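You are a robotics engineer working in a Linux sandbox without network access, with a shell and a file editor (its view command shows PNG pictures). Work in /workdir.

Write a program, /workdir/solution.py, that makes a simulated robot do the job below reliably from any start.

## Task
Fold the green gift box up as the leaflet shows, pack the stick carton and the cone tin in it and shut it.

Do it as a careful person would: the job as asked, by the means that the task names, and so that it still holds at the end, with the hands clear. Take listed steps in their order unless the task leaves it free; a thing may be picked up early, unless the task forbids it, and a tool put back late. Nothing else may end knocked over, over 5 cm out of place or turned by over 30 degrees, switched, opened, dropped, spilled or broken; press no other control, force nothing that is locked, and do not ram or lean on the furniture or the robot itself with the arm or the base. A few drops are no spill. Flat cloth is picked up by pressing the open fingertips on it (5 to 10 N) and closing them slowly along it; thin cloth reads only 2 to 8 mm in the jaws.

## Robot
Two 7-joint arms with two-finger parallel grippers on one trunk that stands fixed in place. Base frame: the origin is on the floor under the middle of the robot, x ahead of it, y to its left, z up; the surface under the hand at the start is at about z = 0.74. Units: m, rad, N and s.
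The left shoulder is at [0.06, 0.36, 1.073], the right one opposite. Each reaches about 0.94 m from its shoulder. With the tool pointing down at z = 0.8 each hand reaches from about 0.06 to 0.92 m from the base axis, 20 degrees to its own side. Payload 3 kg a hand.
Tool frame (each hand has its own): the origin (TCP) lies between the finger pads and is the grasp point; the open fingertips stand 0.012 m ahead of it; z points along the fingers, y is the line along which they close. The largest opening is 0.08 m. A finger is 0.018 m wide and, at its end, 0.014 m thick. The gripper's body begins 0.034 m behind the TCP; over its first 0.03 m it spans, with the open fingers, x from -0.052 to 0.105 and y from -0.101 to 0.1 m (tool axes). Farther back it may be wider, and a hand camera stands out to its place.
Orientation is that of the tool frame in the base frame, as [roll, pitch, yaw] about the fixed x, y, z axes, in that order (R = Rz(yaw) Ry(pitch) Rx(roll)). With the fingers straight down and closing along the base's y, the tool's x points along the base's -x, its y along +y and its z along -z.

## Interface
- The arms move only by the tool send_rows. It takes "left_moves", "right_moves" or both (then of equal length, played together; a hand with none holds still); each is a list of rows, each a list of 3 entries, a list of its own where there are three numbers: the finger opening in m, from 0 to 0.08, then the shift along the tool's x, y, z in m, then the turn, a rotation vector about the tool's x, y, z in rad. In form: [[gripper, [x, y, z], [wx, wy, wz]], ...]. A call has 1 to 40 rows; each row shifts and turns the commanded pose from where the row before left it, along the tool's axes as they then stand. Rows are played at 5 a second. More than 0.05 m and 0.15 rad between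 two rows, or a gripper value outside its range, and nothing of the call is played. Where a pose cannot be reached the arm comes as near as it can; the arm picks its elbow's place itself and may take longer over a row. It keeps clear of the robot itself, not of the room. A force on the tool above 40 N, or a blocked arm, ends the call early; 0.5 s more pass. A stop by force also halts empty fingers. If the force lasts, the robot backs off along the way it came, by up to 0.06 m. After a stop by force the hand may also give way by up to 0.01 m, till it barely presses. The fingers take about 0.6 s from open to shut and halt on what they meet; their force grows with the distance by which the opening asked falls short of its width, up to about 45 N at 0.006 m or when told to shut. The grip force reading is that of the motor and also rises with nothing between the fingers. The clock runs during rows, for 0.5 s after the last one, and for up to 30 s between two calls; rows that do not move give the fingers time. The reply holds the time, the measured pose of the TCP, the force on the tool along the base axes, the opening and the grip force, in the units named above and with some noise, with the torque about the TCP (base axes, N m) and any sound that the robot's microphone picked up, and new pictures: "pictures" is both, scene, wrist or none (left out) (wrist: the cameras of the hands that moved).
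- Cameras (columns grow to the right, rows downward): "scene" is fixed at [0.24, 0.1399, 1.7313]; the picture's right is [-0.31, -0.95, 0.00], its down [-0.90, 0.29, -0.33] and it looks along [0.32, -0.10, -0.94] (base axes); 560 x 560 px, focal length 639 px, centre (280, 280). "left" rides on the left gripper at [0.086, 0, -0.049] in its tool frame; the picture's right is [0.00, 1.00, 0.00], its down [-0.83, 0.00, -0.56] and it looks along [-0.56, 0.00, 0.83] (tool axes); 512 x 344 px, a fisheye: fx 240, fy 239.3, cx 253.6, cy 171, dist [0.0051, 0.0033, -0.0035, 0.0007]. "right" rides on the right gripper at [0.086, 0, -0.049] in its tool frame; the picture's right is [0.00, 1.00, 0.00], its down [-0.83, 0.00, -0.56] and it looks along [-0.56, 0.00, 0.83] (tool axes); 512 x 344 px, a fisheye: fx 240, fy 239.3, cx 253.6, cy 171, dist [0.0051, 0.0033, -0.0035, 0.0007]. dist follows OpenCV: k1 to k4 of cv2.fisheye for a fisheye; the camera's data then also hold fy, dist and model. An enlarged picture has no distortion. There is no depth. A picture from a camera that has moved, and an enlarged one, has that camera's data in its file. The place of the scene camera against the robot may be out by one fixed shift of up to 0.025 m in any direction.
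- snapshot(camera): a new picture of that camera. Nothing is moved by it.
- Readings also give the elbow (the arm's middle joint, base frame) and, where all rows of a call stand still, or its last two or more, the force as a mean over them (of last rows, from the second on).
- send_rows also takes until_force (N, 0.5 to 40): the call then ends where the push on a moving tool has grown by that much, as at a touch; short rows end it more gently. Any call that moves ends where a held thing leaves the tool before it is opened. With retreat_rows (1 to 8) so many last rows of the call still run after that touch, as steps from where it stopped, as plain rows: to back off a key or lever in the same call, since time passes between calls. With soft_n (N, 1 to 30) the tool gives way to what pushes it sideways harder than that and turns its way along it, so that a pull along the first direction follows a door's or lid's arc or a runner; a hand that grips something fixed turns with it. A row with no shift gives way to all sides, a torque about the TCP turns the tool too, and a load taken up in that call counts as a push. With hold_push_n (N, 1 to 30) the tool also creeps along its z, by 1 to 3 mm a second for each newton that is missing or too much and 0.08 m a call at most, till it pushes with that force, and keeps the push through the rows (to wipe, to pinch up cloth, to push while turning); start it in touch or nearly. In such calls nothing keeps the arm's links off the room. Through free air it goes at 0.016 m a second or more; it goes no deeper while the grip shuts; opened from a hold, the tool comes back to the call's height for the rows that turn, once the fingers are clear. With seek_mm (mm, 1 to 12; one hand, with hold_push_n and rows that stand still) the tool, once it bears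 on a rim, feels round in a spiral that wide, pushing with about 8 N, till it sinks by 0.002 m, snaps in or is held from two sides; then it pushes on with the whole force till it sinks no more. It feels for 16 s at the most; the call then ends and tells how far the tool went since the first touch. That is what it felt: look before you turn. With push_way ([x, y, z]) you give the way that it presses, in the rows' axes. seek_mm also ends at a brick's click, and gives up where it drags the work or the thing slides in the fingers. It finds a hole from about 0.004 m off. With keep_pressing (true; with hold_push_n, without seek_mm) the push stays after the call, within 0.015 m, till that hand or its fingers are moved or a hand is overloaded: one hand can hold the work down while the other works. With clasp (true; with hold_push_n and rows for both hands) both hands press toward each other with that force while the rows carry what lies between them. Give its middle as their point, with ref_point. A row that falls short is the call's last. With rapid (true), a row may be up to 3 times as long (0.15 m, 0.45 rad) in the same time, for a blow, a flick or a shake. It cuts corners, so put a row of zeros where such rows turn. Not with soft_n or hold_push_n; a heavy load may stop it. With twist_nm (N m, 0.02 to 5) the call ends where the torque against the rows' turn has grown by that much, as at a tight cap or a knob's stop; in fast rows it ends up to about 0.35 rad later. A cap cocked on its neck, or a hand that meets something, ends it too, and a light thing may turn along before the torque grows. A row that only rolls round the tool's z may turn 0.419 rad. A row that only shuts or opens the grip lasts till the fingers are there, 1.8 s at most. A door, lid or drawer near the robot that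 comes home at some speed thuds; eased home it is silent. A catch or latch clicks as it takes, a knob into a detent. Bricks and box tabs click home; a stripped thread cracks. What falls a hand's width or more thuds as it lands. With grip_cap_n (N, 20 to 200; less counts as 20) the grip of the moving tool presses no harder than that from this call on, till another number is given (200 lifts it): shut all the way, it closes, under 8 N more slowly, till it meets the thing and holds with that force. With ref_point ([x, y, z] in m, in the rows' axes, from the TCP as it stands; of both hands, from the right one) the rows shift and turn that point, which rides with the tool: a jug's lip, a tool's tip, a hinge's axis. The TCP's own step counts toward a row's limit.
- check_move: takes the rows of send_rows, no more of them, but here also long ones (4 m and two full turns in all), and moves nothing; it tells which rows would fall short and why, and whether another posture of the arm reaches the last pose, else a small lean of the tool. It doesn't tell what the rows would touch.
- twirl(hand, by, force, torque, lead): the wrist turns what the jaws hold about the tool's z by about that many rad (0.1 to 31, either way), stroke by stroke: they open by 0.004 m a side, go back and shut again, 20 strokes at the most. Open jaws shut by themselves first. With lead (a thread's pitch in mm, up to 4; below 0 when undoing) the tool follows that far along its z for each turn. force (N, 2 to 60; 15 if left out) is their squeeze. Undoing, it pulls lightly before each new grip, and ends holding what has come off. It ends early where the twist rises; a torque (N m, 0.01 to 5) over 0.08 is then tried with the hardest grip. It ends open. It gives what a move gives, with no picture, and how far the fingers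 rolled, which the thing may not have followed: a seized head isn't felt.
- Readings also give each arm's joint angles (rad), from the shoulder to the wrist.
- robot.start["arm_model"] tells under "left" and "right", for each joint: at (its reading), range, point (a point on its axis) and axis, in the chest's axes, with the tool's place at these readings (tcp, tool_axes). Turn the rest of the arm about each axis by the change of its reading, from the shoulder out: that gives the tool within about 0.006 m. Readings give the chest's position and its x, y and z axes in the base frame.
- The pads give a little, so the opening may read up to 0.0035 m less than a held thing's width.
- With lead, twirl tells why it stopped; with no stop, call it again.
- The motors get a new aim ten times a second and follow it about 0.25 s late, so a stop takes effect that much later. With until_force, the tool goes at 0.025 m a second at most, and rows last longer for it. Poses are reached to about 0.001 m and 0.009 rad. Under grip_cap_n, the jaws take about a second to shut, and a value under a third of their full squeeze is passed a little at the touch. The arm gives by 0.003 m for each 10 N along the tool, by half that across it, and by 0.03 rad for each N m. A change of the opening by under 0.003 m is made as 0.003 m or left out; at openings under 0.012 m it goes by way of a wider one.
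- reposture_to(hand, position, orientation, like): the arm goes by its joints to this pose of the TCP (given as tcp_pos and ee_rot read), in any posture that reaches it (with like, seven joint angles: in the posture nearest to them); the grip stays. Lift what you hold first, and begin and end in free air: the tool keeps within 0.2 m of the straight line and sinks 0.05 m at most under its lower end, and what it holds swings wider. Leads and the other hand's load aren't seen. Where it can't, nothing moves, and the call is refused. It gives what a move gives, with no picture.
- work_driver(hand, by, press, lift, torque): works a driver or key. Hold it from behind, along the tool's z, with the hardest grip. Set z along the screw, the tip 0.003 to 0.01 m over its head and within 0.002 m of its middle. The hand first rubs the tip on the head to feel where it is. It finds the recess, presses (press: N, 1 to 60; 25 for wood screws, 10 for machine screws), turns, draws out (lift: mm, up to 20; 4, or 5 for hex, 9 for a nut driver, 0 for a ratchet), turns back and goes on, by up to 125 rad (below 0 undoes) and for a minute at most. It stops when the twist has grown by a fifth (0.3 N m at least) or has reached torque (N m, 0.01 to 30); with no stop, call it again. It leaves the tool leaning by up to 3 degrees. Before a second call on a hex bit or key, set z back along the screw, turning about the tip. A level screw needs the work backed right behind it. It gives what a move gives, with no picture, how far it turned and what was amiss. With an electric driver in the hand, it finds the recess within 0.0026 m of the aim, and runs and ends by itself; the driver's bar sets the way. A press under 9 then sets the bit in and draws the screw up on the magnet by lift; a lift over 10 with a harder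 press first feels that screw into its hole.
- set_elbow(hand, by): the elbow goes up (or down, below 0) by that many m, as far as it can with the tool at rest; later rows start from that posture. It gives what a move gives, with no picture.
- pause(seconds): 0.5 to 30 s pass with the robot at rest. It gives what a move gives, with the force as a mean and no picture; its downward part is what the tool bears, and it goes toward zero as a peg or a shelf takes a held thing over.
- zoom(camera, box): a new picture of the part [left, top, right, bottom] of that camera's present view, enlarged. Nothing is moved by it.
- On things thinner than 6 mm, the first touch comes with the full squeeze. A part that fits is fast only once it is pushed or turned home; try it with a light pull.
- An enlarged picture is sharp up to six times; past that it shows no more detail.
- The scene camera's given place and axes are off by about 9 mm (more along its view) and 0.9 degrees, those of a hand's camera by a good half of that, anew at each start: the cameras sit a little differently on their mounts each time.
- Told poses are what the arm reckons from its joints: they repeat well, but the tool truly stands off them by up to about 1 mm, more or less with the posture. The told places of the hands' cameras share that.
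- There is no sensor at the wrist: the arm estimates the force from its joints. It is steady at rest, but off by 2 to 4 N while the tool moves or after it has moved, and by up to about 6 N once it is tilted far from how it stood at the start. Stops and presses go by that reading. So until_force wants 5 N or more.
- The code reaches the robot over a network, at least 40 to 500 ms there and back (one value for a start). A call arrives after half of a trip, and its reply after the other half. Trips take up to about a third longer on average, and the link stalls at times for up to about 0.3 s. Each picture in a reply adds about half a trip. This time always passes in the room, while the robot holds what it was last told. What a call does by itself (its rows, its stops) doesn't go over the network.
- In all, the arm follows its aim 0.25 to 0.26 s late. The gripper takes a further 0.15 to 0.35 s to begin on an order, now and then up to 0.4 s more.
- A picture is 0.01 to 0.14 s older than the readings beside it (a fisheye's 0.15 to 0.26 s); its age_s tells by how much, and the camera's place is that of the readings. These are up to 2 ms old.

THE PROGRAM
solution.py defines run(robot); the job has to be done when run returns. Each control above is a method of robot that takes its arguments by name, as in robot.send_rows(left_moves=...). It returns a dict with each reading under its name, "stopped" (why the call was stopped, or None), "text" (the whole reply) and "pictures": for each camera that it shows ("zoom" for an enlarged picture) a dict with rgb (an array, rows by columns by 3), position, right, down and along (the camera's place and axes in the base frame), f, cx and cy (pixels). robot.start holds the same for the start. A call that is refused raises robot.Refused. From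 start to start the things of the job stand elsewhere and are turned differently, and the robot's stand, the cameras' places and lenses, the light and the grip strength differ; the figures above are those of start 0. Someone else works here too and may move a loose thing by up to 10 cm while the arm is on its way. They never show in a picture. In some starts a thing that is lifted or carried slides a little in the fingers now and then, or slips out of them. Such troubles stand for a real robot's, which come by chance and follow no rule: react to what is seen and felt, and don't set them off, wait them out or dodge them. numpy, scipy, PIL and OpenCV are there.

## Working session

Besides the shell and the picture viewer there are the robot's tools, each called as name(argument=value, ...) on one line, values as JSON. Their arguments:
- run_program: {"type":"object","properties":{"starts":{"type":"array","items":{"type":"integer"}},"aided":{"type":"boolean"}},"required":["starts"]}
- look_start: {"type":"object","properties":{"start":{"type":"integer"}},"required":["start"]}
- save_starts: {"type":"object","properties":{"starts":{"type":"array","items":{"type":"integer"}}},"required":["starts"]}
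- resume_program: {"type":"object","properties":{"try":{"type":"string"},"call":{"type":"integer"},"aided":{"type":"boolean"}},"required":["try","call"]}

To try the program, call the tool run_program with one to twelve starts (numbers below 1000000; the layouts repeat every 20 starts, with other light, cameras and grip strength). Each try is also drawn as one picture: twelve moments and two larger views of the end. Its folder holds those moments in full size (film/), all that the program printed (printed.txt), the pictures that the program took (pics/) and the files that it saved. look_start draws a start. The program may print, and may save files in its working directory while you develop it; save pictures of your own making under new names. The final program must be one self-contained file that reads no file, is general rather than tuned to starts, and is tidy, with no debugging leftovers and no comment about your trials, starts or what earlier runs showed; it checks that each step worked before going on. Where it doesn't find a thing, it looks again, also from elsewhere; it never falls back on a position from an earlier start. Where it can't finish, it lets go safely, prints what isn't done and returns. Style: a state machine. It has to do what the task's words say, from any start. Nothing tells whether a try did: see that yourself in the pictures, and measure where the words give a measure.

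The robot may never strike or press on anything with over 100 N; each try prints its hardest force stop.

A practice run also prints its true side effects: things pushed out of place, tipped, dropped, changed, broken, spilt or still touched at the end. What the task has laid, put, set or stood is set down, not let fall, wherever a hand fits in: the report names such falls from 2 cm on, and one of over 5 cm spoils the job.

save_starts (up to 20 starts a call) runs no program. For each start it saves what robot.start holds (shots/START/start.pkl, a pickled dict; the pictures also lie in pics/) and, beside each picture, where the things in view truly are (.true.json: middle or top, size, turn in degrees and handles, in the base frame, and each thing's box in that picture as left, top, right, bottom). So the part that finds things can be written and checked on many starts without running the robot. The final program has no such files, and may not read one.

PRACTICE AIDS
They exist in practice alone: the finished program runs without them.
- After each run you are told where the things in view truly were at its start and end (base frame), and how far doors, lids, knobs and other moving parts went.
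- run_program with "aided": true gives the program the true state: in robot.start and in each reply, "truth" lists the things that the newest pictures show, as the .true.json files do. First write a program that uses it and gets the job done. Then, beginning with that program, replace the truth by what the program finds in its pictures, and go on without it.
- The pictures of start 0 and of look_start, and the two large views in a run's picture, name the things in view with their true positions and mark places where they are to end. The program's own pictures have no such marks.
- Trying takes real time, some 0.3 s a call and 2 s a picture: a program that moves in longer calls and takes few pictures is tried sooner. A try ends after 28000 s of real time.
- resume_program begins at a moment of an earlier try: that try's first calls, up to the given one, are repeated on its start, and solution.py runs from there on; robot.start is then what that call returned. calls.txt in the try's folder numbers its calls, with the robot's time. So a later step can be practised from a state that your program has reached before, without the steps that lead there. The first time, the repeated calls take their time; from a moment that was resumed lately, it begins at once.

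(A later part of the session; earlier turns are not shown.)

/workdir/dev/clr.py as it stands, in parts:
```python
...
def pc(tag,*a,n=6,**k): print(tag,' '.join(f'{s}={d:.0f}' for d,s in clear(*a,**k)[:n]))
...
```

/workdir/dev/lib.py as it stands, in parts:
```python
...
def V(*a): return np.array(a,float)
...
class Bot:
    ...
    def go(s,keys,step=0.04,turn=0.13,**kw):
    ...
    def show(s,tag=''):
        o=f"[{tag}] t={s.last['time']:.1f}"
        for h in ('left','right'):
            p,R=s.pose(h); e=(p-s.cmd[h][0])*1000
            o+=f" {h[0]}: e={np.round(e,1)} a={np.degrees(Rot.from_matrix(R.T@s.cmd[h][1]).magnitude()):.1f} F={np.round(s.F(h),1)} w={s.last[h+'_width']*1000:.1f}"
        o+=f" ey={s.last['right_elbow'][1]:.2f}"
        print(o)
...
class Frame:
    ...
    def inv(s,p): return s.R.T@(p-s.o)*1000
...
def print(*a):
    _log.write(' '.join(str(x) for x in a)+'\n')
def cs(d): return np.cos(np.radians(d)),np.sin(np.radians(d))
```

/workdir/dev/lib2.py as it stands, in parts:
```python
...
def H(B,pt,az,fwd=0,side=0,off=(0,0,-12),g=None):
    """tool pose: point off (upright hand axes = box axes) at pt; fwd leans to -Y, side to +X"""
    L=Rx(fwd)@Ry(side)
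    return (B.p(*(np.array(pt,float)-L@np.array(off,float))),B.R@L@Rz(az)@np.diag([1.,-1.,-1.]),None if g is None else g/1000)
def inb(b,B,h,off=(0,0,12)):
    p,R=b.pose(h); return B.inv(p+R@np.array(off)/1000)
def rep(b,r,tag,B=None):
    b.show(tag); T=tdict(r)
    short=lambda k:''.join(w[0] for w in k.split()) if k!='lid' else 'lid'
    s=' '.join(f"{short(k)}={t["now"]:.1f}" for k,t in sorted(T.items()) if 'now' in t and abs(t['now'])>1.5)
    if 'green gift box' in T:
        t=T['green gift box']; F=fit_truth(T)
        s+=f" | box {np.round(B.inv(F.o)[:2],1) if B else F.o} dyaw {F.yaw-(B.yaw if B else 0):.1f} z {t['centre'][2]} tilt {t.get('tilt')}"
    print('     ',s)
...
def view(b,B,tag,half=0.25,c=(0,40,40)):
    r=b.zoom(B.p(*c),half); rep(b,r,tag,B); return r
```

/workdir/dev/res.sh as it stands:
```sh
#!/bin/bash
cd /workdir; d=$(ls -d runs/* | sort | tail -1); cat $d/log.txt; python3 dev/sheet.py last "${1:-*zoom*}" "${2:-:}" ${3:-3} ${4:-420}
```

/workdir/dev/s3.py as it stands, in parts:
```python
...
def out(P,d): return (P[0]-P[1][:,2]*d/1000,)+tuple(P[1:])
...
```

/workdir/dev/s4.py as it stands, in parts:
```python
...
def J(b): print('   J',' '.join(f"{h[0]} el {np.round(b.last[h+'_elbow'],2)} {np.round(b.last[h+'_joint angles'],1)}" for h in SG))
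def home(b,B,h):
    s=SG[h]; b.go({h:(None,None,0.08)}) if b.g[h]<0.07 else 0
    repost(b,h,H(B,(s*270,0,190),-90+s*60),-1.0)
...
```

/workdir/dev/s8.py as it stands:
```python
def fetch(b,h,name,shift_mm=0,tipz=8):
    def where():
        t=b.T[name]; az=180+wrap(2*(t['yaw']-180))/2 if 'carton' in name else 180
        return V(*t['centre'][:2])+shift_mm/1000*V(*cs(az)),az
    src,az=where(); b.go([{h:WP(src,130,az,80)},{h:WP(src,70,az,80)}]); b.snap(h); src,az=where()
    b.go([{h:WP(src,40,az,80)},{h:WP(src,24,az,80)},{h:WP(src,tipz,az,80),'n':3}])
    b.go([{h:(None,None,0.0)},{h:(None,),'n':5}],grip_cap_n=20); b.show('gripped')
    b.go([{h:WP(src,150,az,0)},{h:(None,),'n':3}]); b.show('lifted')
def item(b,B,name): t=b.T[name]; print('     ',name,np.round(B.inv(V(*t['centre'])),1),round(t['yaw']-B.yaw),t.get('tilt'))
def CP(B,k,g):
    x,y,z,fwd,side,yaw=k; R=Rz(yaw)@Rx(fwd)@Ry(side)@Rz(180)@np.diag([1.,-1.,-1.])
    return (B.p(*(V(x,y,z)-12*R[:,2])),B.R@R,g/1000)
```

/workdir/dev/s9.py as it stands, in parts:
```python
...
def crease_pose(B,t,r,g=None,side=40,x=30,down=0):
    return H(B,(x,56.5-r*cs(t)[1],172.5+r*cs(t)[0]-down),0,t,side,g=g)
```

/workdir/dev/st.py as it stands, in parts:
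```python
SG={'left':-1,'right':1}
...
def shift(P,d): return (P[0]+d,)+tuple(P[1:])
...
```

View /workdir/tmp/leaf.png

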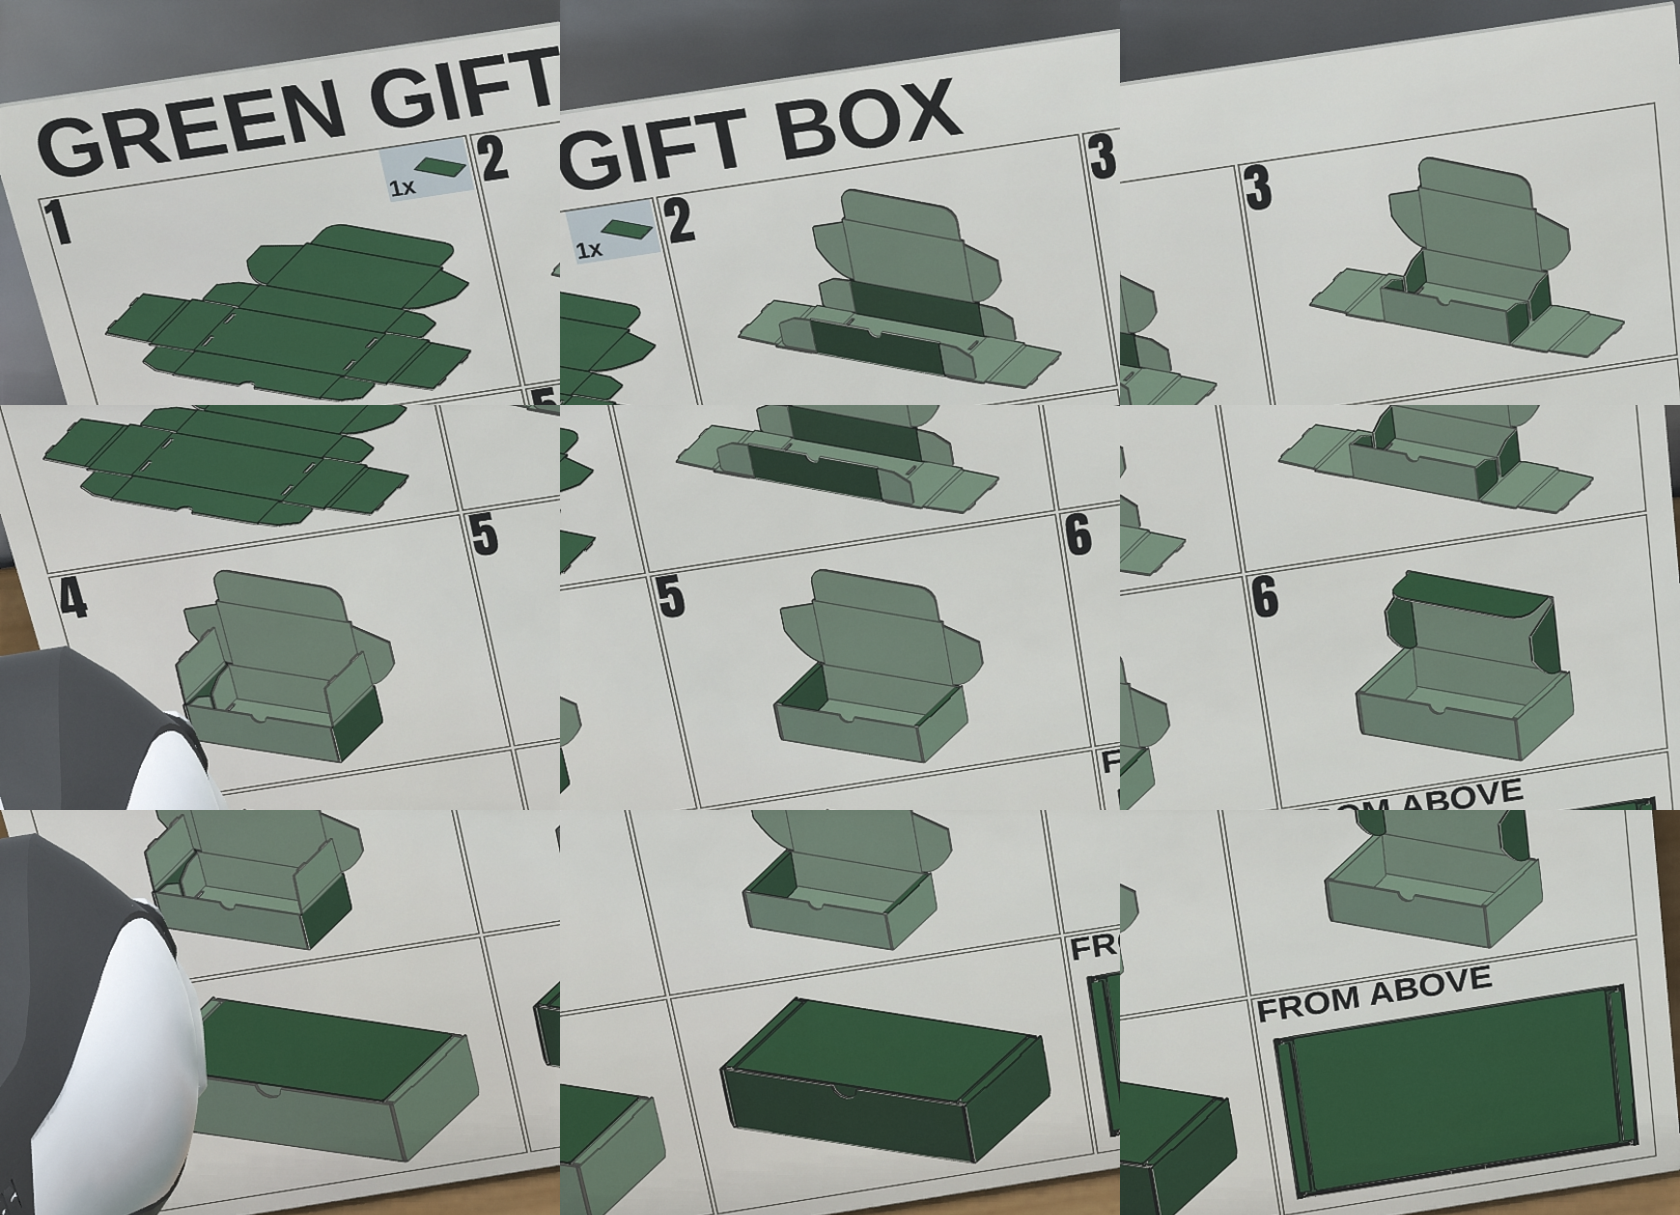

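```bash
cd /workdir; ls runs | tail -5; ls runs/072_start3 runs/072_start3/pics | head -40; cat runs/072_start3/log.txt; cat dev/c9.py; cat dev/sheet.py
```

```text
068_start3
069_start3
070_start3
071_start3
072_start3
runs/072_start3:
calls.txt
film
film.png
joints.txt
log.txt
pics
printed.txt
solution.py

runs/072_start3/pics:
241_zoom.json
241_zoom.png
245_right.json
245_right.png
246_right.json
246_right.png
247_right.json
247_right.png
250_right.json
250_right.png
256_scene.json
256_scene.png
257_zoom.json
257_zoom.png
261_left.json
261_left.png
262_left.json
262_left.png
263_left.json
263_left.png
265_left.json
265_left.png
272_zoom.json
272_zoom.png
[tuck held] t=478.4 l: e=[1.  0.4 2.9] a=0.3 F=[1.9 0.  5.3] w=2.7 r: e=[-0.2 -0.1  0.1] a=0.0 F=[ 0.1  1.  -0.1] w=80.0 ey=-0.34
[wing 40] t=483.8 l: e=[-0.1 -0.5  3. ] a=0.6 F=[1.2 0.8 7.5] w=2.7 r: e=[ 0.4 -0.3 -0. ] a=0.3 F=[2.3 2.7 1.7] w=0.0 ey=-0.31
      bw=89.9 lbe=89.5 liw=91.5 lwt=87.8 rbe=89.5 riw=90.1 rlw=33.0 row=89.5 rwt=89.2 | box [-0.9 -2.1] dyaw -1.6 z 0.741 tilt 0
[wing 130] t=486.4 l: e=[ 0.4 -0.2  2.9] a=0.3 F=[-0.2  1.9  6.7] w=2.7 r: e=[-0.2 -0.3  0.2] a=0.3 F=[ 0.2 -0.4  0.8] w=0.0 ey=-0.26
      bw=90.0 fw=89.3 lwt=87.8 rbe=89.5 rfe=89.5 riw=90.1 rlw=130.4 row=89.5 rwt=89.2 | box [-0.3 -1.4] dyaw -0.7 z 0.741 tilt 0
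[wing top] t=490.6 l: e=[0.7 0.1 2.7] a=0.2 F=[1.9 0.9 6.2] w=2.7 r: e=[-0.9 -0.2 -0.2] a=0.3 F=[0.  1.8 0.6] w=0.0 ey=-0.10
      bw=90.0 fw=89.4 lwt=87.8 rbe=89.5 rfe=89.5 riw=90.1 rlw=163.6 row=89.5 rwt=89.2 | box [-0.  -0.3] dyaw 0.1 z 0.742 tilt 0
   J l el [0.16 0.31 1.38] [ 0.3  0.1  0.1  2.3  0.2  0.7 -1.2] r el [ 0.06 -0.1   1.28] [ 1.8  0.7 -1.   2.2  2.   0.2 -1. ]
[wing rest] t=500.4 l: e=[0.5 0.  2.7] a=0.2 F=[-0.4  2.8  4.4] w=2.7 r: e=[-0.7  0.2 -0.3] a=0.1 F=[ 0.1  1.7 -0.1] w=0.0 ey=-0.22
      bw=90.0 liw=91.5 low=89.5 lwt=87.8 rbe=89.5 riw=90.1 rlw=96.5 row=89.5 rwt=89.2 | box [-0.  -0.1] dyaw 0.0 z 0.742 tilt 0
repost  [ 0.1 -0.2  0.   2.6  0.   0.7 -1. ] [0.09 0.36 1.4 ]
repost  [ 0.4 -0.1 -0.1  2.6 -0.   0.7 -0.7] [ 0.11 -0.35  1.4 ]
[wing done] t=515.0 l: e=[-0.1  0.1  0. ] a=0.1 F=[ 1.2  0.9 -0.8] w=80.0 r: e=[0. 0. 0.] a=0.0 F=[-0.5  1.8  1.1] w=80.0 ey=-0.35
      bw=90.0 liw=91.5 low=89.5 lwt=87.8 rbe=89.5 riw=90.1 rlw=96.4 row=89.5 rwt=89.2 | box [-0.3 -0.1] dyaw -0.0 z 0.741 tilt 0
[tuck held] t=525.8 l: e=[-0.2  0.2  0. ] a=0.1 F=[ 1.3  1.2 -1.8] w=80.0 r: e=[ 0.7 -0.2  3.2] a=0.6 F=[ 0.5 -0.8  7.8] w=2.7 ey=-0.27
[wing 40] t=531.3 l: e=[ 0.   0.4 -0.5] a=0.3 F=[ 1.7  0.1 -0.8] w=0.0 r: e=[0.  0.6 3.3] a=0.6 F=[-1.9  0.1  6.8] w=2.7 ey=-0.27
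      bw=90.0 liw=91.5 llw=35.2 low=89.5 lwt=87.8 rbe=89.5 riw=90.1 rlw=96.4 row=89.5 rwt=89.2 | box [ 0.1 -2.4] dyaw 1.3 z 0.742 tilt 0
[wing 130] t=534.0 l: e=[-0.8  0.5 -0.7] a=0.2 F=[ 0.   0.2 -0.6] w=0.0 r: e=[0.6 0.5 3.1] a=0.6 F=[-1.2  0.4  7.1] w=2.7 ey=-0.27
      bw=90.0 fw=89.4 lfe=89.5 liw=91.5 llw=129.6 low=89.5 lwt=87.8 rbe=89.5 rlw=96.4 rwt=89.2 | box [-0.5 -0.7] dyaw 0.6 z 0.742 tilt 0
[wing top] t=536.4 l: e=[-0.8 -0.5 -0.8] a=0.2 F=[-0.3 -2.7  1.4] w=0.0 r: e=[0.9 0.5 3.1] a=0.8 F=[0.4 0.7 6.8] w=2.7 ey=-0.27
      bw=90.0 fw=89.4 lfe=89.5 liw=91.5 llw=162.6 low=89.5 lwt=87.8 rbe=89.5 rlw=96.4 rwt=89.2 | box [-1.5  0.6] dyaw -0.3 z 0.742 tilt 0
   J l el [0.18 0.24 1.35] [ 1.   0.3 -0.4  2.3  2.9  0.1 -2.4] r el [ 0.19 -0.27  1.36] [ 0.5  0.3  0.1  2.1  0.1  0.7 -1. ]
[wing rest] t=546.9 l: e=[-0.6 -0.6 -0.6] a=0.2 F=[ 0.5 -0.1 -1.9] w=0.0 r: e=[0.7 0.6 3.1] a=0.7 F=[-0.5 -0.5  5.3] w=2.7 ey=-0.27
      bw=90.0 liw=91.5 llw=96.0 low=89.5 lwt=87.8 rbe=89.5 riw=90.1 rlw=96.4 row=89.5 rwt=89.2 | box [-1.3  0.6] dyaw -0.3 z 0.742 tilt 0
repost  [ 0.3 -0.1  0.   2.6  0.   0.7 -0.7] [ 0.11 -0.34  1.4 ]
repost  [ 0.1 -0.2 -0.   2.6  0.   0.7 -1. ] [0.09 0.36 1.4 ]
[wing done] t=558.8 l: e=[0. 0. 0.] a=0.0 F=[0.  0.4 0.6] w=80.0 r: e=[0.  0.1 0. ] a=0.0 F=[-0.6  0.3  0. ] w=80.0 ey=-0.34
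      fw=89.5 liw=91.5 llw=96.0 low=89.5 lwt=87.8 rbe=89.5 riw=90.1 rlw=96.4 row=89.5 rwt=89.2 | box [-0.9  0.6] dyaw -0.2 z 0.741 tilt 0
exec(open('/workdir/dev/clr.py').read())
for f in ('s3.py','s4.py','s6.py','s9.py'): exec(open('/workdir/dev/'+f).read())
B=Frame((0.48,0.06),-90)
ang={'bw':89.3,'fw':89.3,'lid':0.5,'rlw':94,'llw':94}
for n in 'lr': ang.update({n+'be':90,n+'fe':90,n+'ow':90,n+'wt':90,n+'iw':90})
for side,x,r in ((40,30,27),(30,30,26),(50,20,30)):
  for t in (0,45,75,90,100,110):
    ang['tf']=t; pc(f'{side} t={t}',B,ang,{'right':crease_pose(B,t,r,0,side,x)},skip=[('tf','tip'),('tf','mid'),('tf','up')])
import sys,glob
from PIL import Image,ImageDraw
run=sys.argv[1]; pat=sys.argv[2] if len(sys.argv)>2 else '*'
if run=='last': run=sorted(glob.glob('/workdir/runs/*'))[-1]
else: run=sorted(glob.glob('/workdir/runs/'+run+'*'))[-1]
fs=sorted(f for f in glob.glob(run+'/pics/'+pat+'.png') if '/000_' not in f)
if len(sys.argv)>3: fs=eval('fs['+sys.argv[3]+']')
cols=int(sys.argv[4]) if len(sys.argv)>4 else 3
w=int(sys.argv[5]) if len(sys.argv)>5 else 500
ims=[Image.open(f).convert('RGB') for f in fs]
ims=[i.resize((w,int(i.height*w/i.width)),Image.LANCZOS) for i in ims]
h=max(i.height for i in ims)
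W=Image.new('RGB',(w*min(cols,len(ims)),h*((len(ims)+cols-1)//cols)))
for k,(i,f) in enumerate(zip(ims,fs)):
    ImageDraw.Draw(i).text((4,4),f.split('/')[-1],fill=(255,255,0)); W.paste(i,(w*(k%cols),h*(k//cols)))
W.save('/workdir/tmp/sheet.png'); print(run,len(fs),W.size)
```

```bash
cd /workdir/dev; cat > s10.py <<'E'
def crease(b,B,top=88):
    h='right'; P=lambda t,r,g=None,d=0: crease_pose(B,t,r,g,30,30,d)
    def M(tag,ks): rep(b,b.go(ks,pictures='wrist'),tag,B)
    M('pinch',[{h:H(B,(190,56,290),0,0,20,g=60)},{h:out(P(0,27,60),70)},{h:P(0,27)},{h:P(0,27,0)},{h:(None,),'n':5},{h:P(0,27,0,2),'n':2},{h:(None,)}])
    M('45',[{h:P(t,27,0,2)} for t in (3,7,12,18,24,31,38,45,45)])
    M('top',[{h:P(t,27,0,2)} for t in list(np.linspace(45,top,8)[1:])+[top,top]]); J(b)
    M('back',[{h:P(t,27,0,d)} for t,d in ((80,1.5),(73,1),(66,.5),(59,0),(53,0),(53,0))])
    M('let go',[{h:(None,None,0.04)},{h:(None,),'n':3},{h:out(P(53,27),70)}])
def dvec(a): return V(-cs(a)[1],cs(a)[0])
def nvec(a): return V(*cs(a))
def shut_pose(B,th,ta,ln,g=None,r=35,x=0,lift=0):
    a=th+ta; T=V(56.5,62.7)+109.8*dvec(th); ey=nvec(ln)
    C=T+r*dvec(a)+1.5*nvec(a)+(14*np.sin(np.radians(90+ln-a))*dvec(ln) if a<90+ln else 0)
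    if g is None: g=min(80,(T+1.5*nvec(th)-C)@nvec(th)/(ey@nvec(th)))
    M=C+ey*g/2
    return H(B,(x,M[0],M[1]+lift),0,ln,0,g=g)
def press_pose(B,th,ln,g,r,x=0):
    C=V(56.5,62.7)+r*dvec(th)+1.5*nvec(th); M=C-nvec(ln)*g/2
    return H(B,(x,M[0],M[1]),0,ln,0,g=g)
def shut(b,B):
    h='right'
    def M(tag,ks): rep(b,b.go(ks,pictures='wrist'),tag,B)
    S=lambda th,ta,ln=0,g=70,**k: {h:shut_pose(B,th,ta,ln,g,**k),'step':0.006}
    M('above',[{h:shut_pose(B,0,50,0,70,lift=50)},{h:shut_pose(B,0,50,0,70,lift=5)},S(0,50),S(0,50)])
    M('10,90',[S(0,60),S(0,70),S(3,80),S(10,90),S(10,90)])
    M('36,103',[S(16,94),S(22,97,2),S(29,100,4),S(36,103,7),S(36,103,7)])
    M('56,110',[S(42,106,10),S(48,108,12),S(52,109,14),S(56,110,15),S(56,110,15,None),S(56,110,15,None)])
    g=b.g[h]*1000; print('gap',g)
    M('67',[S(t,110,15+t-56,g) for t in (59,62,64,66,66)])
    p=inb(b,B,h); R=B.R.T@b.cmd[h][1]; c=B.inv(b.cmd[h][0])+12*R[:,2]+g/2*R[:,1]*np.sign(R[1,1]); r=np.linalg.norm(c[1:]-V(56.5,62.7)); print('r',r)
    M('70',[{h:press_pose(B,t,ln,gg,r)} for t,ln,gg in ((66.5,21,g),(67,17,g+4),(68,13,g+8),(69,9,g+12),(70,5,g+16),(71,2,80),(71,2,80))])
    M('91',[{h:press_pose(B,t,0,80,r)} for t in (74,77,80,83,86,88,90,91,92,92,92)])
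    b.r.pause(seconds=3)
    M('up',[{h:press_pose(B,t,0,80,r)} for t in (88,84,80,70)]+[{h:shift(press_pose(B,70,0,80,r),V(0,0,0.1))}])
E
cat > e37.py <<'E'
def run(robot):
    b=Bot(robot); b.strict=True; B=Frame((0.4796,0.060),-90.2)
    try:
        crease(b,B); view(b,B,'creased'); shut(b,B); home(b,B,'right'); view(b,B,'shut')
    except Abort: view(b,B,'abort')
E
./mk.sh st.py s2.py s3.py s4.py s5.py s6.py s7.py s8.py s9.py s10.py e37.py; tail -3 ../runs/072_start3/calls.txt
```

```text
218 557.5 s reposture_to
219 558.8 s reposture_to
220 559.2 s zoom
```

resume_program(try="072_start3", call=220, aided=true)

```text
start 3: the program ran to its end; ended at 575 s after 5 calls; force stops 0; side effects: gift mailer flap is still touched; stick carton was let fall 3 cm into its place; picture: runs/073_start3/film.png
truly, at the start (base frame, m): green gift box middle [0.414, 0.024, 0.741], turned -93.0 degrees; stick carton middle [0.451, 0.382, 0.749], turned -108.0 degrees; green gift box inside top [0.418, 0.023, 0.743], turned -93.0 degrees; cone tin middle [0.603, -0.231, 0.749], turned 101.0 degrees; green gift box right lid wing middle [0.581, -0.104, 0.741], turned to 0.0 degrees (shut 90.0, open 0.0); green gift box right back ear middle [0.493, -0.11, 0.741], turned to 0.0 degrees (shut 90.0, open 0.0); green gift box right outer wall middle [0.407, -0.115, 0.741], turned to 0.0 degrees (shut 90.0, open 0.0); green gift box right wall top middle [0.405, -0.149, 0.741], turned to 0.0 degrees (shut 90.0, open 0.0); green gift box lid middle [0.586, 0.015, 0.741], turned to -0.0 degrees (shut 90.0, open 0.0); green gift box back wall middle [0.501, 0.019, 0.741], turned to -0.0 degrees (shut 90.0, open 0.0); green gift box right inner wall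 middle [0.404, -0.182, 0.741], turned to 0.0 degrees (shut 90.0, open 0.0); green gift box tuck flap middle [0.668, 0.011, 0.741], turned to -0.0 degrees (shut 90.0, open 0.0); green gift box left lid wing middle [0.593, 0.134, 0.741], turned to 0.0 degrees (shut 90.0, open 0.0); green gift box left back ear middle [0.506, 0.149, 0.741], turned to 0.0 degrees (shut 90.0, open 0.0); leaflet middle [0.818, -0.014, 0.873], turned -94.0 degrees; green gift box left inner wall middle [0.424, 0.23, 0.741], turned to 0.0 degrees (shut 90.0, open 0.0)
truly, at the end (base frame, m): green gift box middle [0.534, 0.059, 0.745], turned -90.0 degrees; stick carton middle [0.551, 0.073, 0.757], turned 102.0 degrees; green gift box inside top [0.538, 0.059, 0.747], turned -90.0 degrees; cone tin middle [0.507, 0.019, 0.754], turned 101.0 degrees; green gift box tuck flap middle [0.513, 0.059, 0.921], turned to 38.1 degrees (shut 90.0, open 0.0); green gift box lid middle [0.561, 0.059, 0.859], turned to 20.6 degrees (shut 90.0, open 0.0); green gift box right lid wing middle [0.54, -0.035, 0.85], turned to 96.3 degrees (shut 90.0, open 0.0); green gift box right wall top middle [0.529, -0.046, 0.806], turned to 89.2 degrees (shut 90.0, open 0.0); green gift box left lid wing middle [0.541, 0.154, 0.85], turned to 95.9 degrees (shut 90.0, open 0.0); green gift box front wall middle [0.475, 0.059, 0.772], turned to 89.5 degrees (shut 90.0, open 0.0); green gift box right inner wall middle [0.532, -0.042, 0.776], turned to 90.1 degrees (shut 90.0, open 0.0); green gift box right outer wall middle [0.532, -0.049, 0.776], turned to 89.5 degrees (shut 90.0, open 0.0); green gift box back wall middle [0.588, 0.059, 0.78], turned to 91.3 degrees (shut 90.0, open 0.0); green gift box left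 wall top middle [0.53, 0.164, 0.806], turned to 87.7 degrees (shut 90.0, open 0.0); green gift box left inner wall middle [0.532, 0.161, 0.777], turned to 91.6 degrees (shut 90.0, open 0.0); green gift box left front ear middle [0.501, 0.165, 0.772], turned to 89.5 degrees (shut 90.0, open 0.0)
truly, parts that move: green gift box right lid wing turns from 90 (shut) to 0 (open) degrees: 0 at the start, 0 to 163.6 on the way, 96.3 at the end; green gift box right back ear turns from 90 (shut) to 0 (open) degrees: 0 at the start, 0 to 89.5 on the way, 89.5 at the end; green gift box right outer wall turns from 90 (shut) to 0 (open) degrees: 0 at the start, 0 to 89.6 on the way, 89.5 at the end; green gift box right wall top turns from 90 (shut) to 0 (open) degrees: 0 at the start, 0 to 89.3 on the way, 89.2 at the end; green gift box lid turns from 90 (shut) to 0 (open) degrees: -0 at the start, -0.5 to 20.6 on the way, 20.6 at the end; green gift box back wall turns from 90 (shut) to 0 (open) degrees: -0 at the start, -0 to 91.3 on the way, 91.3 at the end; green gift box right inner wall turns from 90 (shut) to 0 (open) degrees: 0 at the start, 0 to 90.1 on the way, 90.1 at the end; green gift box tuck flap turns from 90 (shut) to 0 (open) degrees: -0 at the start, -0.4 to 38.1 on the way, 38.1 at the end
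```

```bash
cd /workdir/dev; ./res.sh '*' -15: 4 400
```

```text
[pinch] t=567.0 l: e=[ 0.  -0.1  0. ] a=0.0 F=[ 0.5  0.9 -1. ] w=80.0 r: e=[1.4 0.3 1.4] a=0.4 F=[0.3 3.  4.8] w=2.7 ey=-0.27
      bw=90.0 fw=89.5 liw=91.5 llw=96.0 lwt=87.8 rbe=89.5 riw=90.1 rlw=96.4 row=89.5 rwt=89.2 | box [-0.3  0.7] dyaw -0.4 z 0.742 tilt 0
[45] t=570.4 l: e=[-0.3  0.   0.1] a=0.0 F=[ 0.3  0.2 -1.2] w=80.0 r: e=[0.4 0.7 0.2] a=0.2 F=[1.4 1.5 1.8] w=2.7 ey=-0.19
      bw=91.3 fw=89.5 liw=91.6 llw=95.9 lwt=87.7 lid=16.9 rbe=89.5 riw=90.1 rlw=96.4 row=89.6 rwt=89.2 tf=23.0 | box [-0.2 42.7] dyaw 0.1 z 0.744 tilt 2
NOTE right hand out of reach, approached as far as the arm can: row 4 (row 4: the arm would meet the robot's body; short by 0.003 m and 0.087 rad)
[ABORT] t=573.5 l: e=[ 0.  -0.2  0. ] a=0.1 F=[ 1.2  0.9 -1.9] w=80.0 r: e=[0. 0. 0.] a=0.0 F=[0.2 1.8 1.4] w=2.7 ey=-0.08
[abort] t=573.5 l: e=[ 0.  -0.2  0. ] a=0.1 F=[ 1.2  0.9 -1.9] w=80.0 r: e=[0. 0. 0.] a=0.0 F=[0.2 1.8 1.4] w=2.7 ey=-0.08
      bw=91.3 fw=89.5 lfe=89.5 liw=91.6 llw=95.9 lwt=87.7 lid=20.6 riw=90.1 rlw=96.3 row=89.5 rwt=89.2 tf=38.1 | box [ 0.8 54.4] dyaw 0.2 z 0.745 tilt 4
/workdir/runs/073_start3 6 (1600, 800)
```

```bash
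cd /workdir/dev; cat >> s10.py <<'E'
def rim_pose(B,h,up=0,g=60):
    s=SG[h]; return H(B,(s*111.8,0,60.6+up),-90+s*90,0,s*45,g=g)
def hold_rim(b,B,h,press=4.5):
    s=SG[h]; P=lambda u:rim_pose(B,h,u)
    b.go([{h:out(P(20),70)},{h:P(12)},{h:P(3),'n':2},{h:P(-press),'n':6},{h:(None,),'n':2}]); b.show('rim')
E
cat > c10.py <<'E'
exec(open('/workdir/dev/clr.py').read())
for f in ('s3.py','s4.py','s6.py','s9.py','s10.py'): exec(open('/workdir/dev/'+f).read())
B=Frame((0.48,0.06),-90)
ang={'bw':89.3,'fw':89.3,'lid':0.5,'rlw':94,'llw':94}
for n in 'lr': ang.update({n+'be':90,n+'fe':90,n+'ow':90,n+'wt':90,n+'iw':90})
for side,x,r in ((45,55,28),(55,68,28),(60,72,28)):
  for t in (0,45,75,90):
    ang['tf']=t; pc(f'{side} t={t}',B,ang,{'right':crease_pose(B,t,r,0,side,x),'left':rim_pose(B,'left')},skip=[('tf','tip'),('tf','mid'),('tf','up'),('low','tip'),('lwt','tip')])
for th,ta,ln,g in ((0,52,0,70),(10,90,0,70),(36,103,7,70),(56,110,15,None),(66,110,25,None)):
    ang['tf']=ta; ang['lid']=th; P=shut_pose(B,th,ta,ln,g); pc(f'{th} {ta} g={P[2]:.3f}',B,ang,{'right':P,'left':rim_pose(B,'left')},skip=[('low','tip'),('lwt','tip')])
E
python3 c10.py
```

```text
45 t=0 l.tip+/lbe=4 l.tip-/lfe=4 l.tip+/liw=4 l.tip-/liw=4 l.tip+/llw=8 r.body/tf=10
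45 t=45 l.tip+/lbe=4 l.tip-/lfe=4 l.tip+/liw=4 l.tip-/liw=4 l.tip+/llw=8
45 t=75 l.tip+/lbe=4 l.tip-/lfe=4 l.tip+/liw=4 l.tip-/liw=4 r.body/rlw=7 l.tip+/llw=8
45 t=90 r.up+/rlw=0 r.body/rlw=1 l.tip+/lbe=4 l.tip-/lfe=4 l.tip+/liw=4 l.tip-/liw=4
55 t=0 l.tip+/lbe=4 l.tip-/lfe=4 l.tip+/liw=4 l.tip-/liw=4 l.tip+/llw=8
55 t=45 l.tip+/lbe=4 l.tip-/lfe=4 l.tip+/liw=4 l.tip-/liw=4 l.tip+/llw=8
55 t=75 l.tip+/lbe=4 l.tip-/lfe=4 l.tip+/liw=4 l.tip-/liw=4 l.tip+/llw=8 r.mid+/rlw=9
55 t=90 r.up+/rlw=-1 r.mid+/rlw=-0 l.tip+/lbe=4 l.tip-/lfe=4 l.tip+/liw=4 l.tip-/liw=4
60 t=0 l.tip+/lbe=4 l.tip-/lfe=4 l.tip+/liw=4 l.tip-/liw=4 l.tip+/llw=8
60 t=45 l.tip+/lbe=4 l.tip-/lfe=4 l.tip+/liw=4 l.tip-/liw=4 l.tip+/llw=8
60 t=75 l.tip+/lbe=4 l.tip-/lfe=4 l.tip+/liw=4 l.tip-/liw=4 r.mid+/rlw=7 l.tip+/llw=8
60 t=90 r.mid+/rlw=-2 r.up+/rlw=1 r.tip+/rlw=3 l.tip+/lbe=4 l.tip-/lfe=4 l.tip+/liw=4
0 52 g=0.070 r.tip+/tf=-2 l.tip+/lbe=4 l.tip-/lfe=4 l.tip+/liw=4 l.tip-/liw=4 l.tip+/llw=8
10 90 g=0.070 r.tip+/tf=0 l.tip+/lbe=4 l.tip-/lfe=4 l.tip+/liw=4 l.tip-/liw=4 l.tip+/llw=8
36 103 g=0.070 r.tip+/tf=1 l.tip+/lbe=4 l.tip-/lfe=4 l.tip+/liw=4 l.tip-/liw=4 l.tip+/llw=8
56 110 g=0.046 r.tip-/lid=-1 r.tip+/tf=1 l.tip+/lbe=4 l.tip-/lfe=4 l.tip+/liw=4 l.tip-/liw=4
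66 110 g=0.046 r.tip-/lid=-1 r.tip+/tf=1 l.tip+/lbe=4 l.tip-/lfe=4 l.tip+/liw=4 l.tip-/liw=4
```

```bash
cd /workdir/dev; python3 - <<'E'
s=open('s10.py').read()
s=s.replace("(14*np.sin(np.radians(90+ln-a))*dvec(ln) if a<90+ln else 0)","(14*(dvec(a)+ey) if a<90+ln else 0)")
s=s.replace("def crease(b,B,top=88)","def crease(b,B,top=78)").replace("crease_pose(B,t,r,g,30,30,d)","crease_pose(B,t,r,g,55,68,d)").replace("H(B,(190,56,290),0,0,20,g=60)","H(B,(200,56,280),0,0,35,g=60)")
s=s.replace("((80,1.5),(73,1),(66,.5),(59,0),(53,0),(53,0))","((72,1.5),(65,1),(58,.5),(52,0),(46,0),(46,0))").replace("out(P(53,27),70)","out(P(46,27),70)")
s=s.replace("shut_pose(B,0,50,0,70,lift=50)},{h:shut_pose(B,0,50,0,70,lift=5)},S(0,50),S(0,50)","shut_pose(B,0,44,0,70,lift=50)},{h:shut_pose(B,0,44,0,70,lift=5)},S(0,44),S(0,44)").replace("[S(0,60),","[S(0,52),S(0,60),")
s=s.replace("    M('above',[","    M('above',[{h:H(B,(120,10,290),0,10,25,g=70)},")
open('s10.py','w').write(s)
E
cat > e37.py <<'E'
def run(robot):
    b=Bot(robot); b.strict=True; B=Frame((0.4796,0.060),-90.2)
    try:
        hold_rim(b,B,'left'); crease(b,B); view(b,B,'creased'); shut(b,B); b.go({'left':out(rim_pose(B,'left',20),70)}); home(b,B,'right'); view(b,B,'shut')
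    except Abort: view(b,B,'abort')
E
./mk.sh st.py s2.py s3.py s4.py s5.py s6.py s7.py s8.py s9.py s10.py e37.py
```

```text
(no output)
```

resume_program(try="072_start3", call=220, aided=true)

```text
start 3: the program ran to its end; ended at 579 s after 6 calls; force stops 0; side effects: gift mailer flap is still touched; gift mailer left side is still touched; stick carton was let fall 3 cm into its place; picture: runs/074_start3/film.png
truly, at the start (base frame, m): green gift box middle [0.414, 0.024, 0.741], turned -93.0 degrees; stick carton middle [0.451, 0.382, 0.749], turned -108.0 degrees; green gift box inside top [0.418, 0.023, 0.743], turned -93.0 degrees; cone tin middle [0.603, -0.231, 0.749], turned 101.0 degrees; green gift box right lid wing middle [0.581, -0.104, 0.741], turned to 0.0 degrees (shut 90.0, open 0.0); green gift box right back ear middle [0.493, -0.11, 0.741], turned to 0.0 degrees (shut 90.0, open 0.0); green gift box right outer wall middle [0.407, -0.115, 0.741], turned to 0.0 degrees (shut 90.0, open 0.0); green gift box right wall top middle [0.405, -0.149, 0.741], turned to 0.0 degrees (shut 90.0, open 0.0); green gift box lid middle [0.586, 0.015, 0.741], turned to -0.0 degrees (shut 90.0, open 0.0); green gift box back wall middle [0.501, 0.019, 0.741], turned to -0.0 degrees (shut 90.0, open 0.0); green gift box right inner wall middle [0.404, -0.182, 0.741], turned to 0.0 degrees (shut 90.0, open 0.0); green gift box tuck flap middle [0.668, 0.011, 0.741], turned to -0.0 degrees (shut 90.0, open 0.0); green gift box left lid wing middle [0.593, 0.134, 0.741], turned to 0.0 degrees (shut 90.0, open 0.0); green gift box left back ear middle [0.506, 0.149, 0.741], turned to 0.0 degrees (shut 90.0, open 0.0);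 leaflet middle [0.818, -0.014, 0.873], turned -94.0 degrees; green gift box left inner wall middle [0.424, 0.23, 0.741], turned to 0.0 degrees (shut 90.0, open 0.0)
truly, at the end (base frame, m): green gift box middle [0.481, 0.059, 0.741], turned -90.0 degrees; stick carton middle [0.503, 0.073, 0.752], turned 101.0 degrees; green gift box inside top [0.485, 0.059, 0.743], turned -90.0 degrees; cone tin middle [0.462, 0.019, 0.752], turned 101.0 degrees; green gift box left wall top middle [0.48, 0.164, 0.803], turned to 87.7 degrees (shut 90.0, open 0.0); green gift box left outer wall middle [0.48, 0.167, 0.772], turned to 90.1 degrees (shut 90.0, open 0.0); green gift box left lid wing middle [0.515, 0.154, 0.858], turned to 95.9 degrees (shut 90.0, open 0.0); green gift box right lid wing middle [0.516, -0.035, 0.858], turned to 96.4 degrees (shut 90.0, open 0.0); green gift box tuck flap middle [0.512, 0.059, 0.921], turned to 70.9 degrees (shut 90.0, open 0.0); green gift box lid middle [0.538, 0.059, 0.857], turned to 1.6 degrees (shut 90.0, open 0.0); green gift box right wall top middle [0.481, -0.046, 0.803], turned to 89.2 degrees (shut 90.0, open 0.0); green gift box back wall middle [0.538, 0.059, 0.772], turned to 88.9 degrees (shut 90.0, open 0.0); green gift box front wall middle [0.424, 0.059, 0.772], turned to 89.5 degrees (shut 90.0, open 0.0); green gift box right inner wall middle [0.481, -0.042, 0.773], turned to 90.1 degrees (shut 90.0, open 0.0); green gift box right back ear middle [0.513, -0.046, 0.771], turned to 89.5 degrees (shut 90.0, open 0.0); green gift box right outer wall middle [0.481, -0.049, 0.772], turned to 89.5 degrees (shut 90.0, open 0.0)
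truly, parts that move: green gift box right lid wing turns from 90 (shut) to 0 (open) degrees: 0 at the start, 0 to 96.4 on the way, 96.4 at the end; green gift box right back ear turns from 90 (shut) to 0 (open) degrees: 0 at the start, 0 to 89.5 on the way, 89.5 at the end; green gift box right outer wall turns from 90 (shut) to 0 (open) degrees: 0 at the start, 0 to 89.5 on the way, 89.5 at the end; green gift box right wall top turns from 90 (shut) to 0 (open) degrees: 0 at the start, 0 to 89.2 on the way, 89.2 at the end; green gift box lid turns from 90 (shut) to 0 (open) degrees: -0 at the start, -0.5 to 1.6 on the way, 1.6 at the end; green gift box back wall turns from 90 (shut) to 0 (open) degrees: -0 at the start, -0 to 90 on the way, 88.9 at the end; green gift box right inner wall turns from 90 (shut) to 0 (open) degrees: 0 at the start, 0 to 90.1 on the way, 90.1 at the end; green gift box tuck flap turns from 90 (shut) to 0 (open) degrees: -0 at the start, -0.1 to 70.9 on the way, 70.9 at the end
```

```bash
cd /workdir/dev; ./res.sh '*' -16: 4 400
```

```text
[rim] t=564.2 l: e=[1.2 0.8 2.8] a=0.2 F=[ 1.3 -0.5  9.4] w=60.1 r: e=[-0.3  0.1  0.2] a=0.0 F=[ 0.   1.8 -0.4] w=80.0 ey=-0.34
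[pinch] t=571.7 l: e=[1.1 0.9 2.6] a=0.2 F=[ 1.8 -0.6  8.2] w=60.1 r: e=[1.2 0.3 2. ] a=0.2 F=[0.  2.6 5. ] w=2.7 ey=-0.29
      bw=90.0 fw=89.5 llw=95.9 low=90.3 lwt=87.7 rbe=89.5 riw=90.1 rlw=96.4 row=89.5 rwt=89.2 | box [-0. -0.] dyaw -0.0 z 0.741 tilt 0
[45] t=574.5 l: e=[1.1 1.  2.4] a=0.3 F=[ 0.3 -0.9  8.2] w=60.1 r: e=[0.5 0.1 1.9] a=0.2 F=[-0.7  1.9  5.1] w=2.7 ey=-0.29
      bw=89.1 fw=89.5 llw=95.9 low=90.2 lwt=87.7 rbe=89.5 riw=90.1 rlw=96.4 row=89.5 rwt=89.2 tf=43.7 | box [0.2 0.6] dyaw 0.2 z 0.741 tilt 0
NOTE right hand out of reach, approached as far as the arm can: row 7 (row 7: joint 5, 7 at its end (1 is at the shoulder); short by 0.004 m and 0.07 rad)
[ABORT] t=577.5 l: e=[1.2 1.2 2. ] a=0.3 F=[ 0.5 -1.6  5.7] w=60.1 r: e=[0. 0. 0.] a=0.0 F=[0.1 3.8 4.8] w=2.7 ey=-0.10
[abort] t=577.5 l: e=[1.2 1.2 2. ] a=0.3 F=[ 0.5 -1.6  5.7] w=60.1 r: e=[0. 0. 0.] a=0.0 F=[0.1 3.8 4.8] w=2.7 ey=-0.10
      bw=88.9 fw=89.5 llw=95.9 low=90.1 lwt=87.7 lid=1.6 rbe=89.5 riw=90.1 rlw=96.4 row=89.5 rwt=89.2 tf=70.8 | box [1. 1.] dyaw 0.4 z 0.741 tilt 0
/workdir/runs/074_start3 6 (1600, 800)
```

```bash
cd /workdir/dev; tail -4 ../runs/074_start3/joints.txt; python3 - <<'E'
s=open('s10.py').read()
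s=s.replace("def crease(b,B,top=78)","def crease(b,B,top=66)").replace("np.linspace(45,top,8)","np.linspace(45,top,5)")
s=s.replace("((72,1.5),(65,1),(58,.5),(52,0),(46,0),(46,0))","((60,1.5),(54,1),(48,.5),(43,0),(38,0),(38,0))").replace("out(P(46,27),70)","out(P(38,27),70)")
s=s.replace("shut_pose(B,0,44,0,70,lift=50)},{h:shut_pose(B,0,44,0,70,lift=5)},S(0,44),S(0,44)","shut_pose(B,0,36,0,70,lift=50)},{h:shut_pose(B,0,36,0,70,lift=5)},S(0,36),S(0,36)").replace("[S(0,52),","[S(0,44),S(0,52),")
open('s10.py','w').write(s)
E
./mk.sh st.py s2.py s3.py s4.py s5.py s6.py s7.py s8.py s9.py s10.py e37.py
```

```text
564.2 l [0.48 0.18 0.81] el [0.24 0.31 1.34] [ 0.3  0.3 -0.1  2.5  1.5  0.8 -2.7] r [ 0.48 -0.21  0.94] el [ 0.11 -0.34  1.4 ] [ 0.3 -0.1  0.   2.6  0.   0.7 -0.7]
571.7 l [0.48 0.18 0.81] el [0.24 0.31 1.34] [ 0.3  0.3 -0.1  2.5  1.5  0.8 -2.7] r [ 0.54 -0.02  0.95] el [ 0.2  -0.29  1.36] [ 0.5  0.2 -0.   2.2  1.5  0.8 -2.3]
574.5 l [0.48 0.18 0.81] el [0.24 0.31 1.34] [ 0.3  0.3 -0.1  2.5  1.5  0.8 -2.7] r [ 0.51 -0.02  0.94] el [ 0.17 -0.29  1.37] [ 0.6  0.2  0.   2.4  2.3  0.7 -3.6]
577.5 l [0.48 0.18 0.81] el [0.24 0.31 1.34] [ 0.3  0.3 -0.1  2.5  1.5  0.8 -2.7] r [ 0.5  -0.02  0.92] el [ 0.05 -0.1   1.28] [ 1.9  0.8 -1.3  2.6  2.9  1.3 -3.6]
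```

resume_program(try="072_start3", call=220, aided=true)

```text
start 3: the program ran to its end; ended at 619 s after 20 calls; force stops 0; side effects: stick carton was let fall 3 cm into its place; picture: runs/075_start3/film.png
truly, at the start (base frame, m): green gift box middle [0.414, 0.024, 0.741], turned -93.0 degrees; stick carton middle [0.451, 0.382, 0.749], turned -108.0 degrees; green gift box inside top [0.418, 0.023, 0.743], turned -93.0 degrees; cone tin middle [0.603, -0.231, 0.749], turned 101.0 degrees; green gift box right lid wing middle [0.581, -0.104, 0.741], turned to 0.0 degrees (shut 90.0, open 0.0); green gift box right back ear middle [0.493, -0.11, 0.741], turned to 0.0 degrees (shut 90.0, open 0.0); green gift box right outer wall middle [0.407, -0.115, 0.741], turned to 0.0 degrees (shut 90.0, open 0.0); green gift box right wall top middle [0.405, -0.149, 0.741], turned to 0.0 degrees (shut 90.0, open 0.0); green gift box lid middle [0.586, 0.015, 0.741], turned to -0.0 degrees (shut 90.0, open 0.0); green gift box back wall middle [0.501, 0.019, 0.741], turned to -0.0 degrees (shut 90.0, open 0.0); green gift box right inner wall middle [0.404, -0.182, 0.741], turned to 0.0 degrees (shut 90.0, open 0.0); green gift box tuck flap middle [0.668, 0.011, 0.741], turned to -0.0 degrees (shut 90.0, open 0.0); green gift box left lid wing middle [0.593, 0.134, 0.741], turned to 0.0 degrees (shut 90.0, open 0.0); green gift box left back ear middle [0.506, 0.149, 0.741], turned to 0.0 degrees (shut 90.0, open 0.0); leaflet middle [0.818, -0.014, 0.873], turned -94.0 degrees; green gift box left inner wall middle [0.424, 0.23, 0.741], turned to 0.0 degrees (shut 90.0, open 0.0)
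truly, at the end (base frame, m): green gift box middle [0.485, 0.056, 0.741], turned -89.0 degrees; stick carton middle [0.507, 0.071, 0.752], turned 102.0 degrees; green gift box inside top [0.489, 0.056, 0.743], turned -89.0 degrees; cone tin middle [0.467, 0.016, 0.752], turned 102.0 degrees; green gift box left lid wing middle [0.48, 0.15, 0.818], turned to 95.8 degrees (shut 90.0, open 0.0); green gift box left wall top middle [0.483, 0.161, 0.803], turned to 87.3 degrees (shut 90.0, open 0.0); green gift box left outer wall middle [0.482, 0.164, 0.772], turned to 89.6 degrees (shut 90.0, open 0.0); green gift box lid middle [0.496, 0.056, 0.835], turned to 52.3 degrees (shut 90.0, open 0.0); green gift box tuck flap middle [0.425, 0.054, 0.864], turned to 44.4 degrees (shut 90.0, open 0.0); green gift box front wall middle [0.429, 0.054, 0.772], turned to 90.7 degrees (shut 90.0, open 0.0); green gift box back wall middle [0.541, 0.057, 0.772], turned to 91.1 degrees (shut 90.0, open 0.0); green gift box right lid wing middle [0.484, -0.039, 0.818], turned to 96.2 degrees (shut 90.0, open 0.0); green gift box right wall top middle [0.487, -0.05, 0.803], turned to 89.2 degrees (shut 90.0, open 0.0); green gift box right outer wall middle [0.487, -0.053, 0.772], turned to 89.6 degrees (shut 90.0, open 0.0); green gift box right inner wall middle [0.487, -0.046, 0.773], turned to 90.2 degrees (shut 90.0, open 0.0); leaflet middle [0.818, -0.014, 0.873], turned -94.0 degrees
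truly, parts that move: green gift box right lid wing turns from 90 (shut) to 0 (open) degrees: 0 at the start, 0 to 96.4 on the way, 96.2 at the end; green gift box right back ear turns from 90 (shut) to 0 (open) degrees: 0 at the start, 0 to 89.5 on the way, 89.5 at the end; green gift box right outer wall turns from 90 (shut) to 0 (open) degrees: 0 at the start, 0 to 89.6 on the way, 89.6 at the end; green gift box right wall top turns from 90 (shut) to 0 (open) degrees: 0 at the start, 0 to 89.2 on the way, 89.2 at the end; green gift box lid turns from 90 (shut) to 0 (open) degrees: -0 at the start, -0.5 to 86.4 on the way, 52.3 at the end; green gift box back wall turns from 90 (shut) to 0 (open) degrees: -0 at the start, -0 to 91.3 on the way, 91.1 at the end; green gift box right inner wall turns from 90 (shut) to 0 (open) degrees: 0 at the start, 0 to 90.2 on the way, 90.2 at the end; green gift box tuck flap turns from 90 (shut) to 0 (open) degrees: -0 at the start, -0.1 to 98.6 on the way, 44.4 at the end
```

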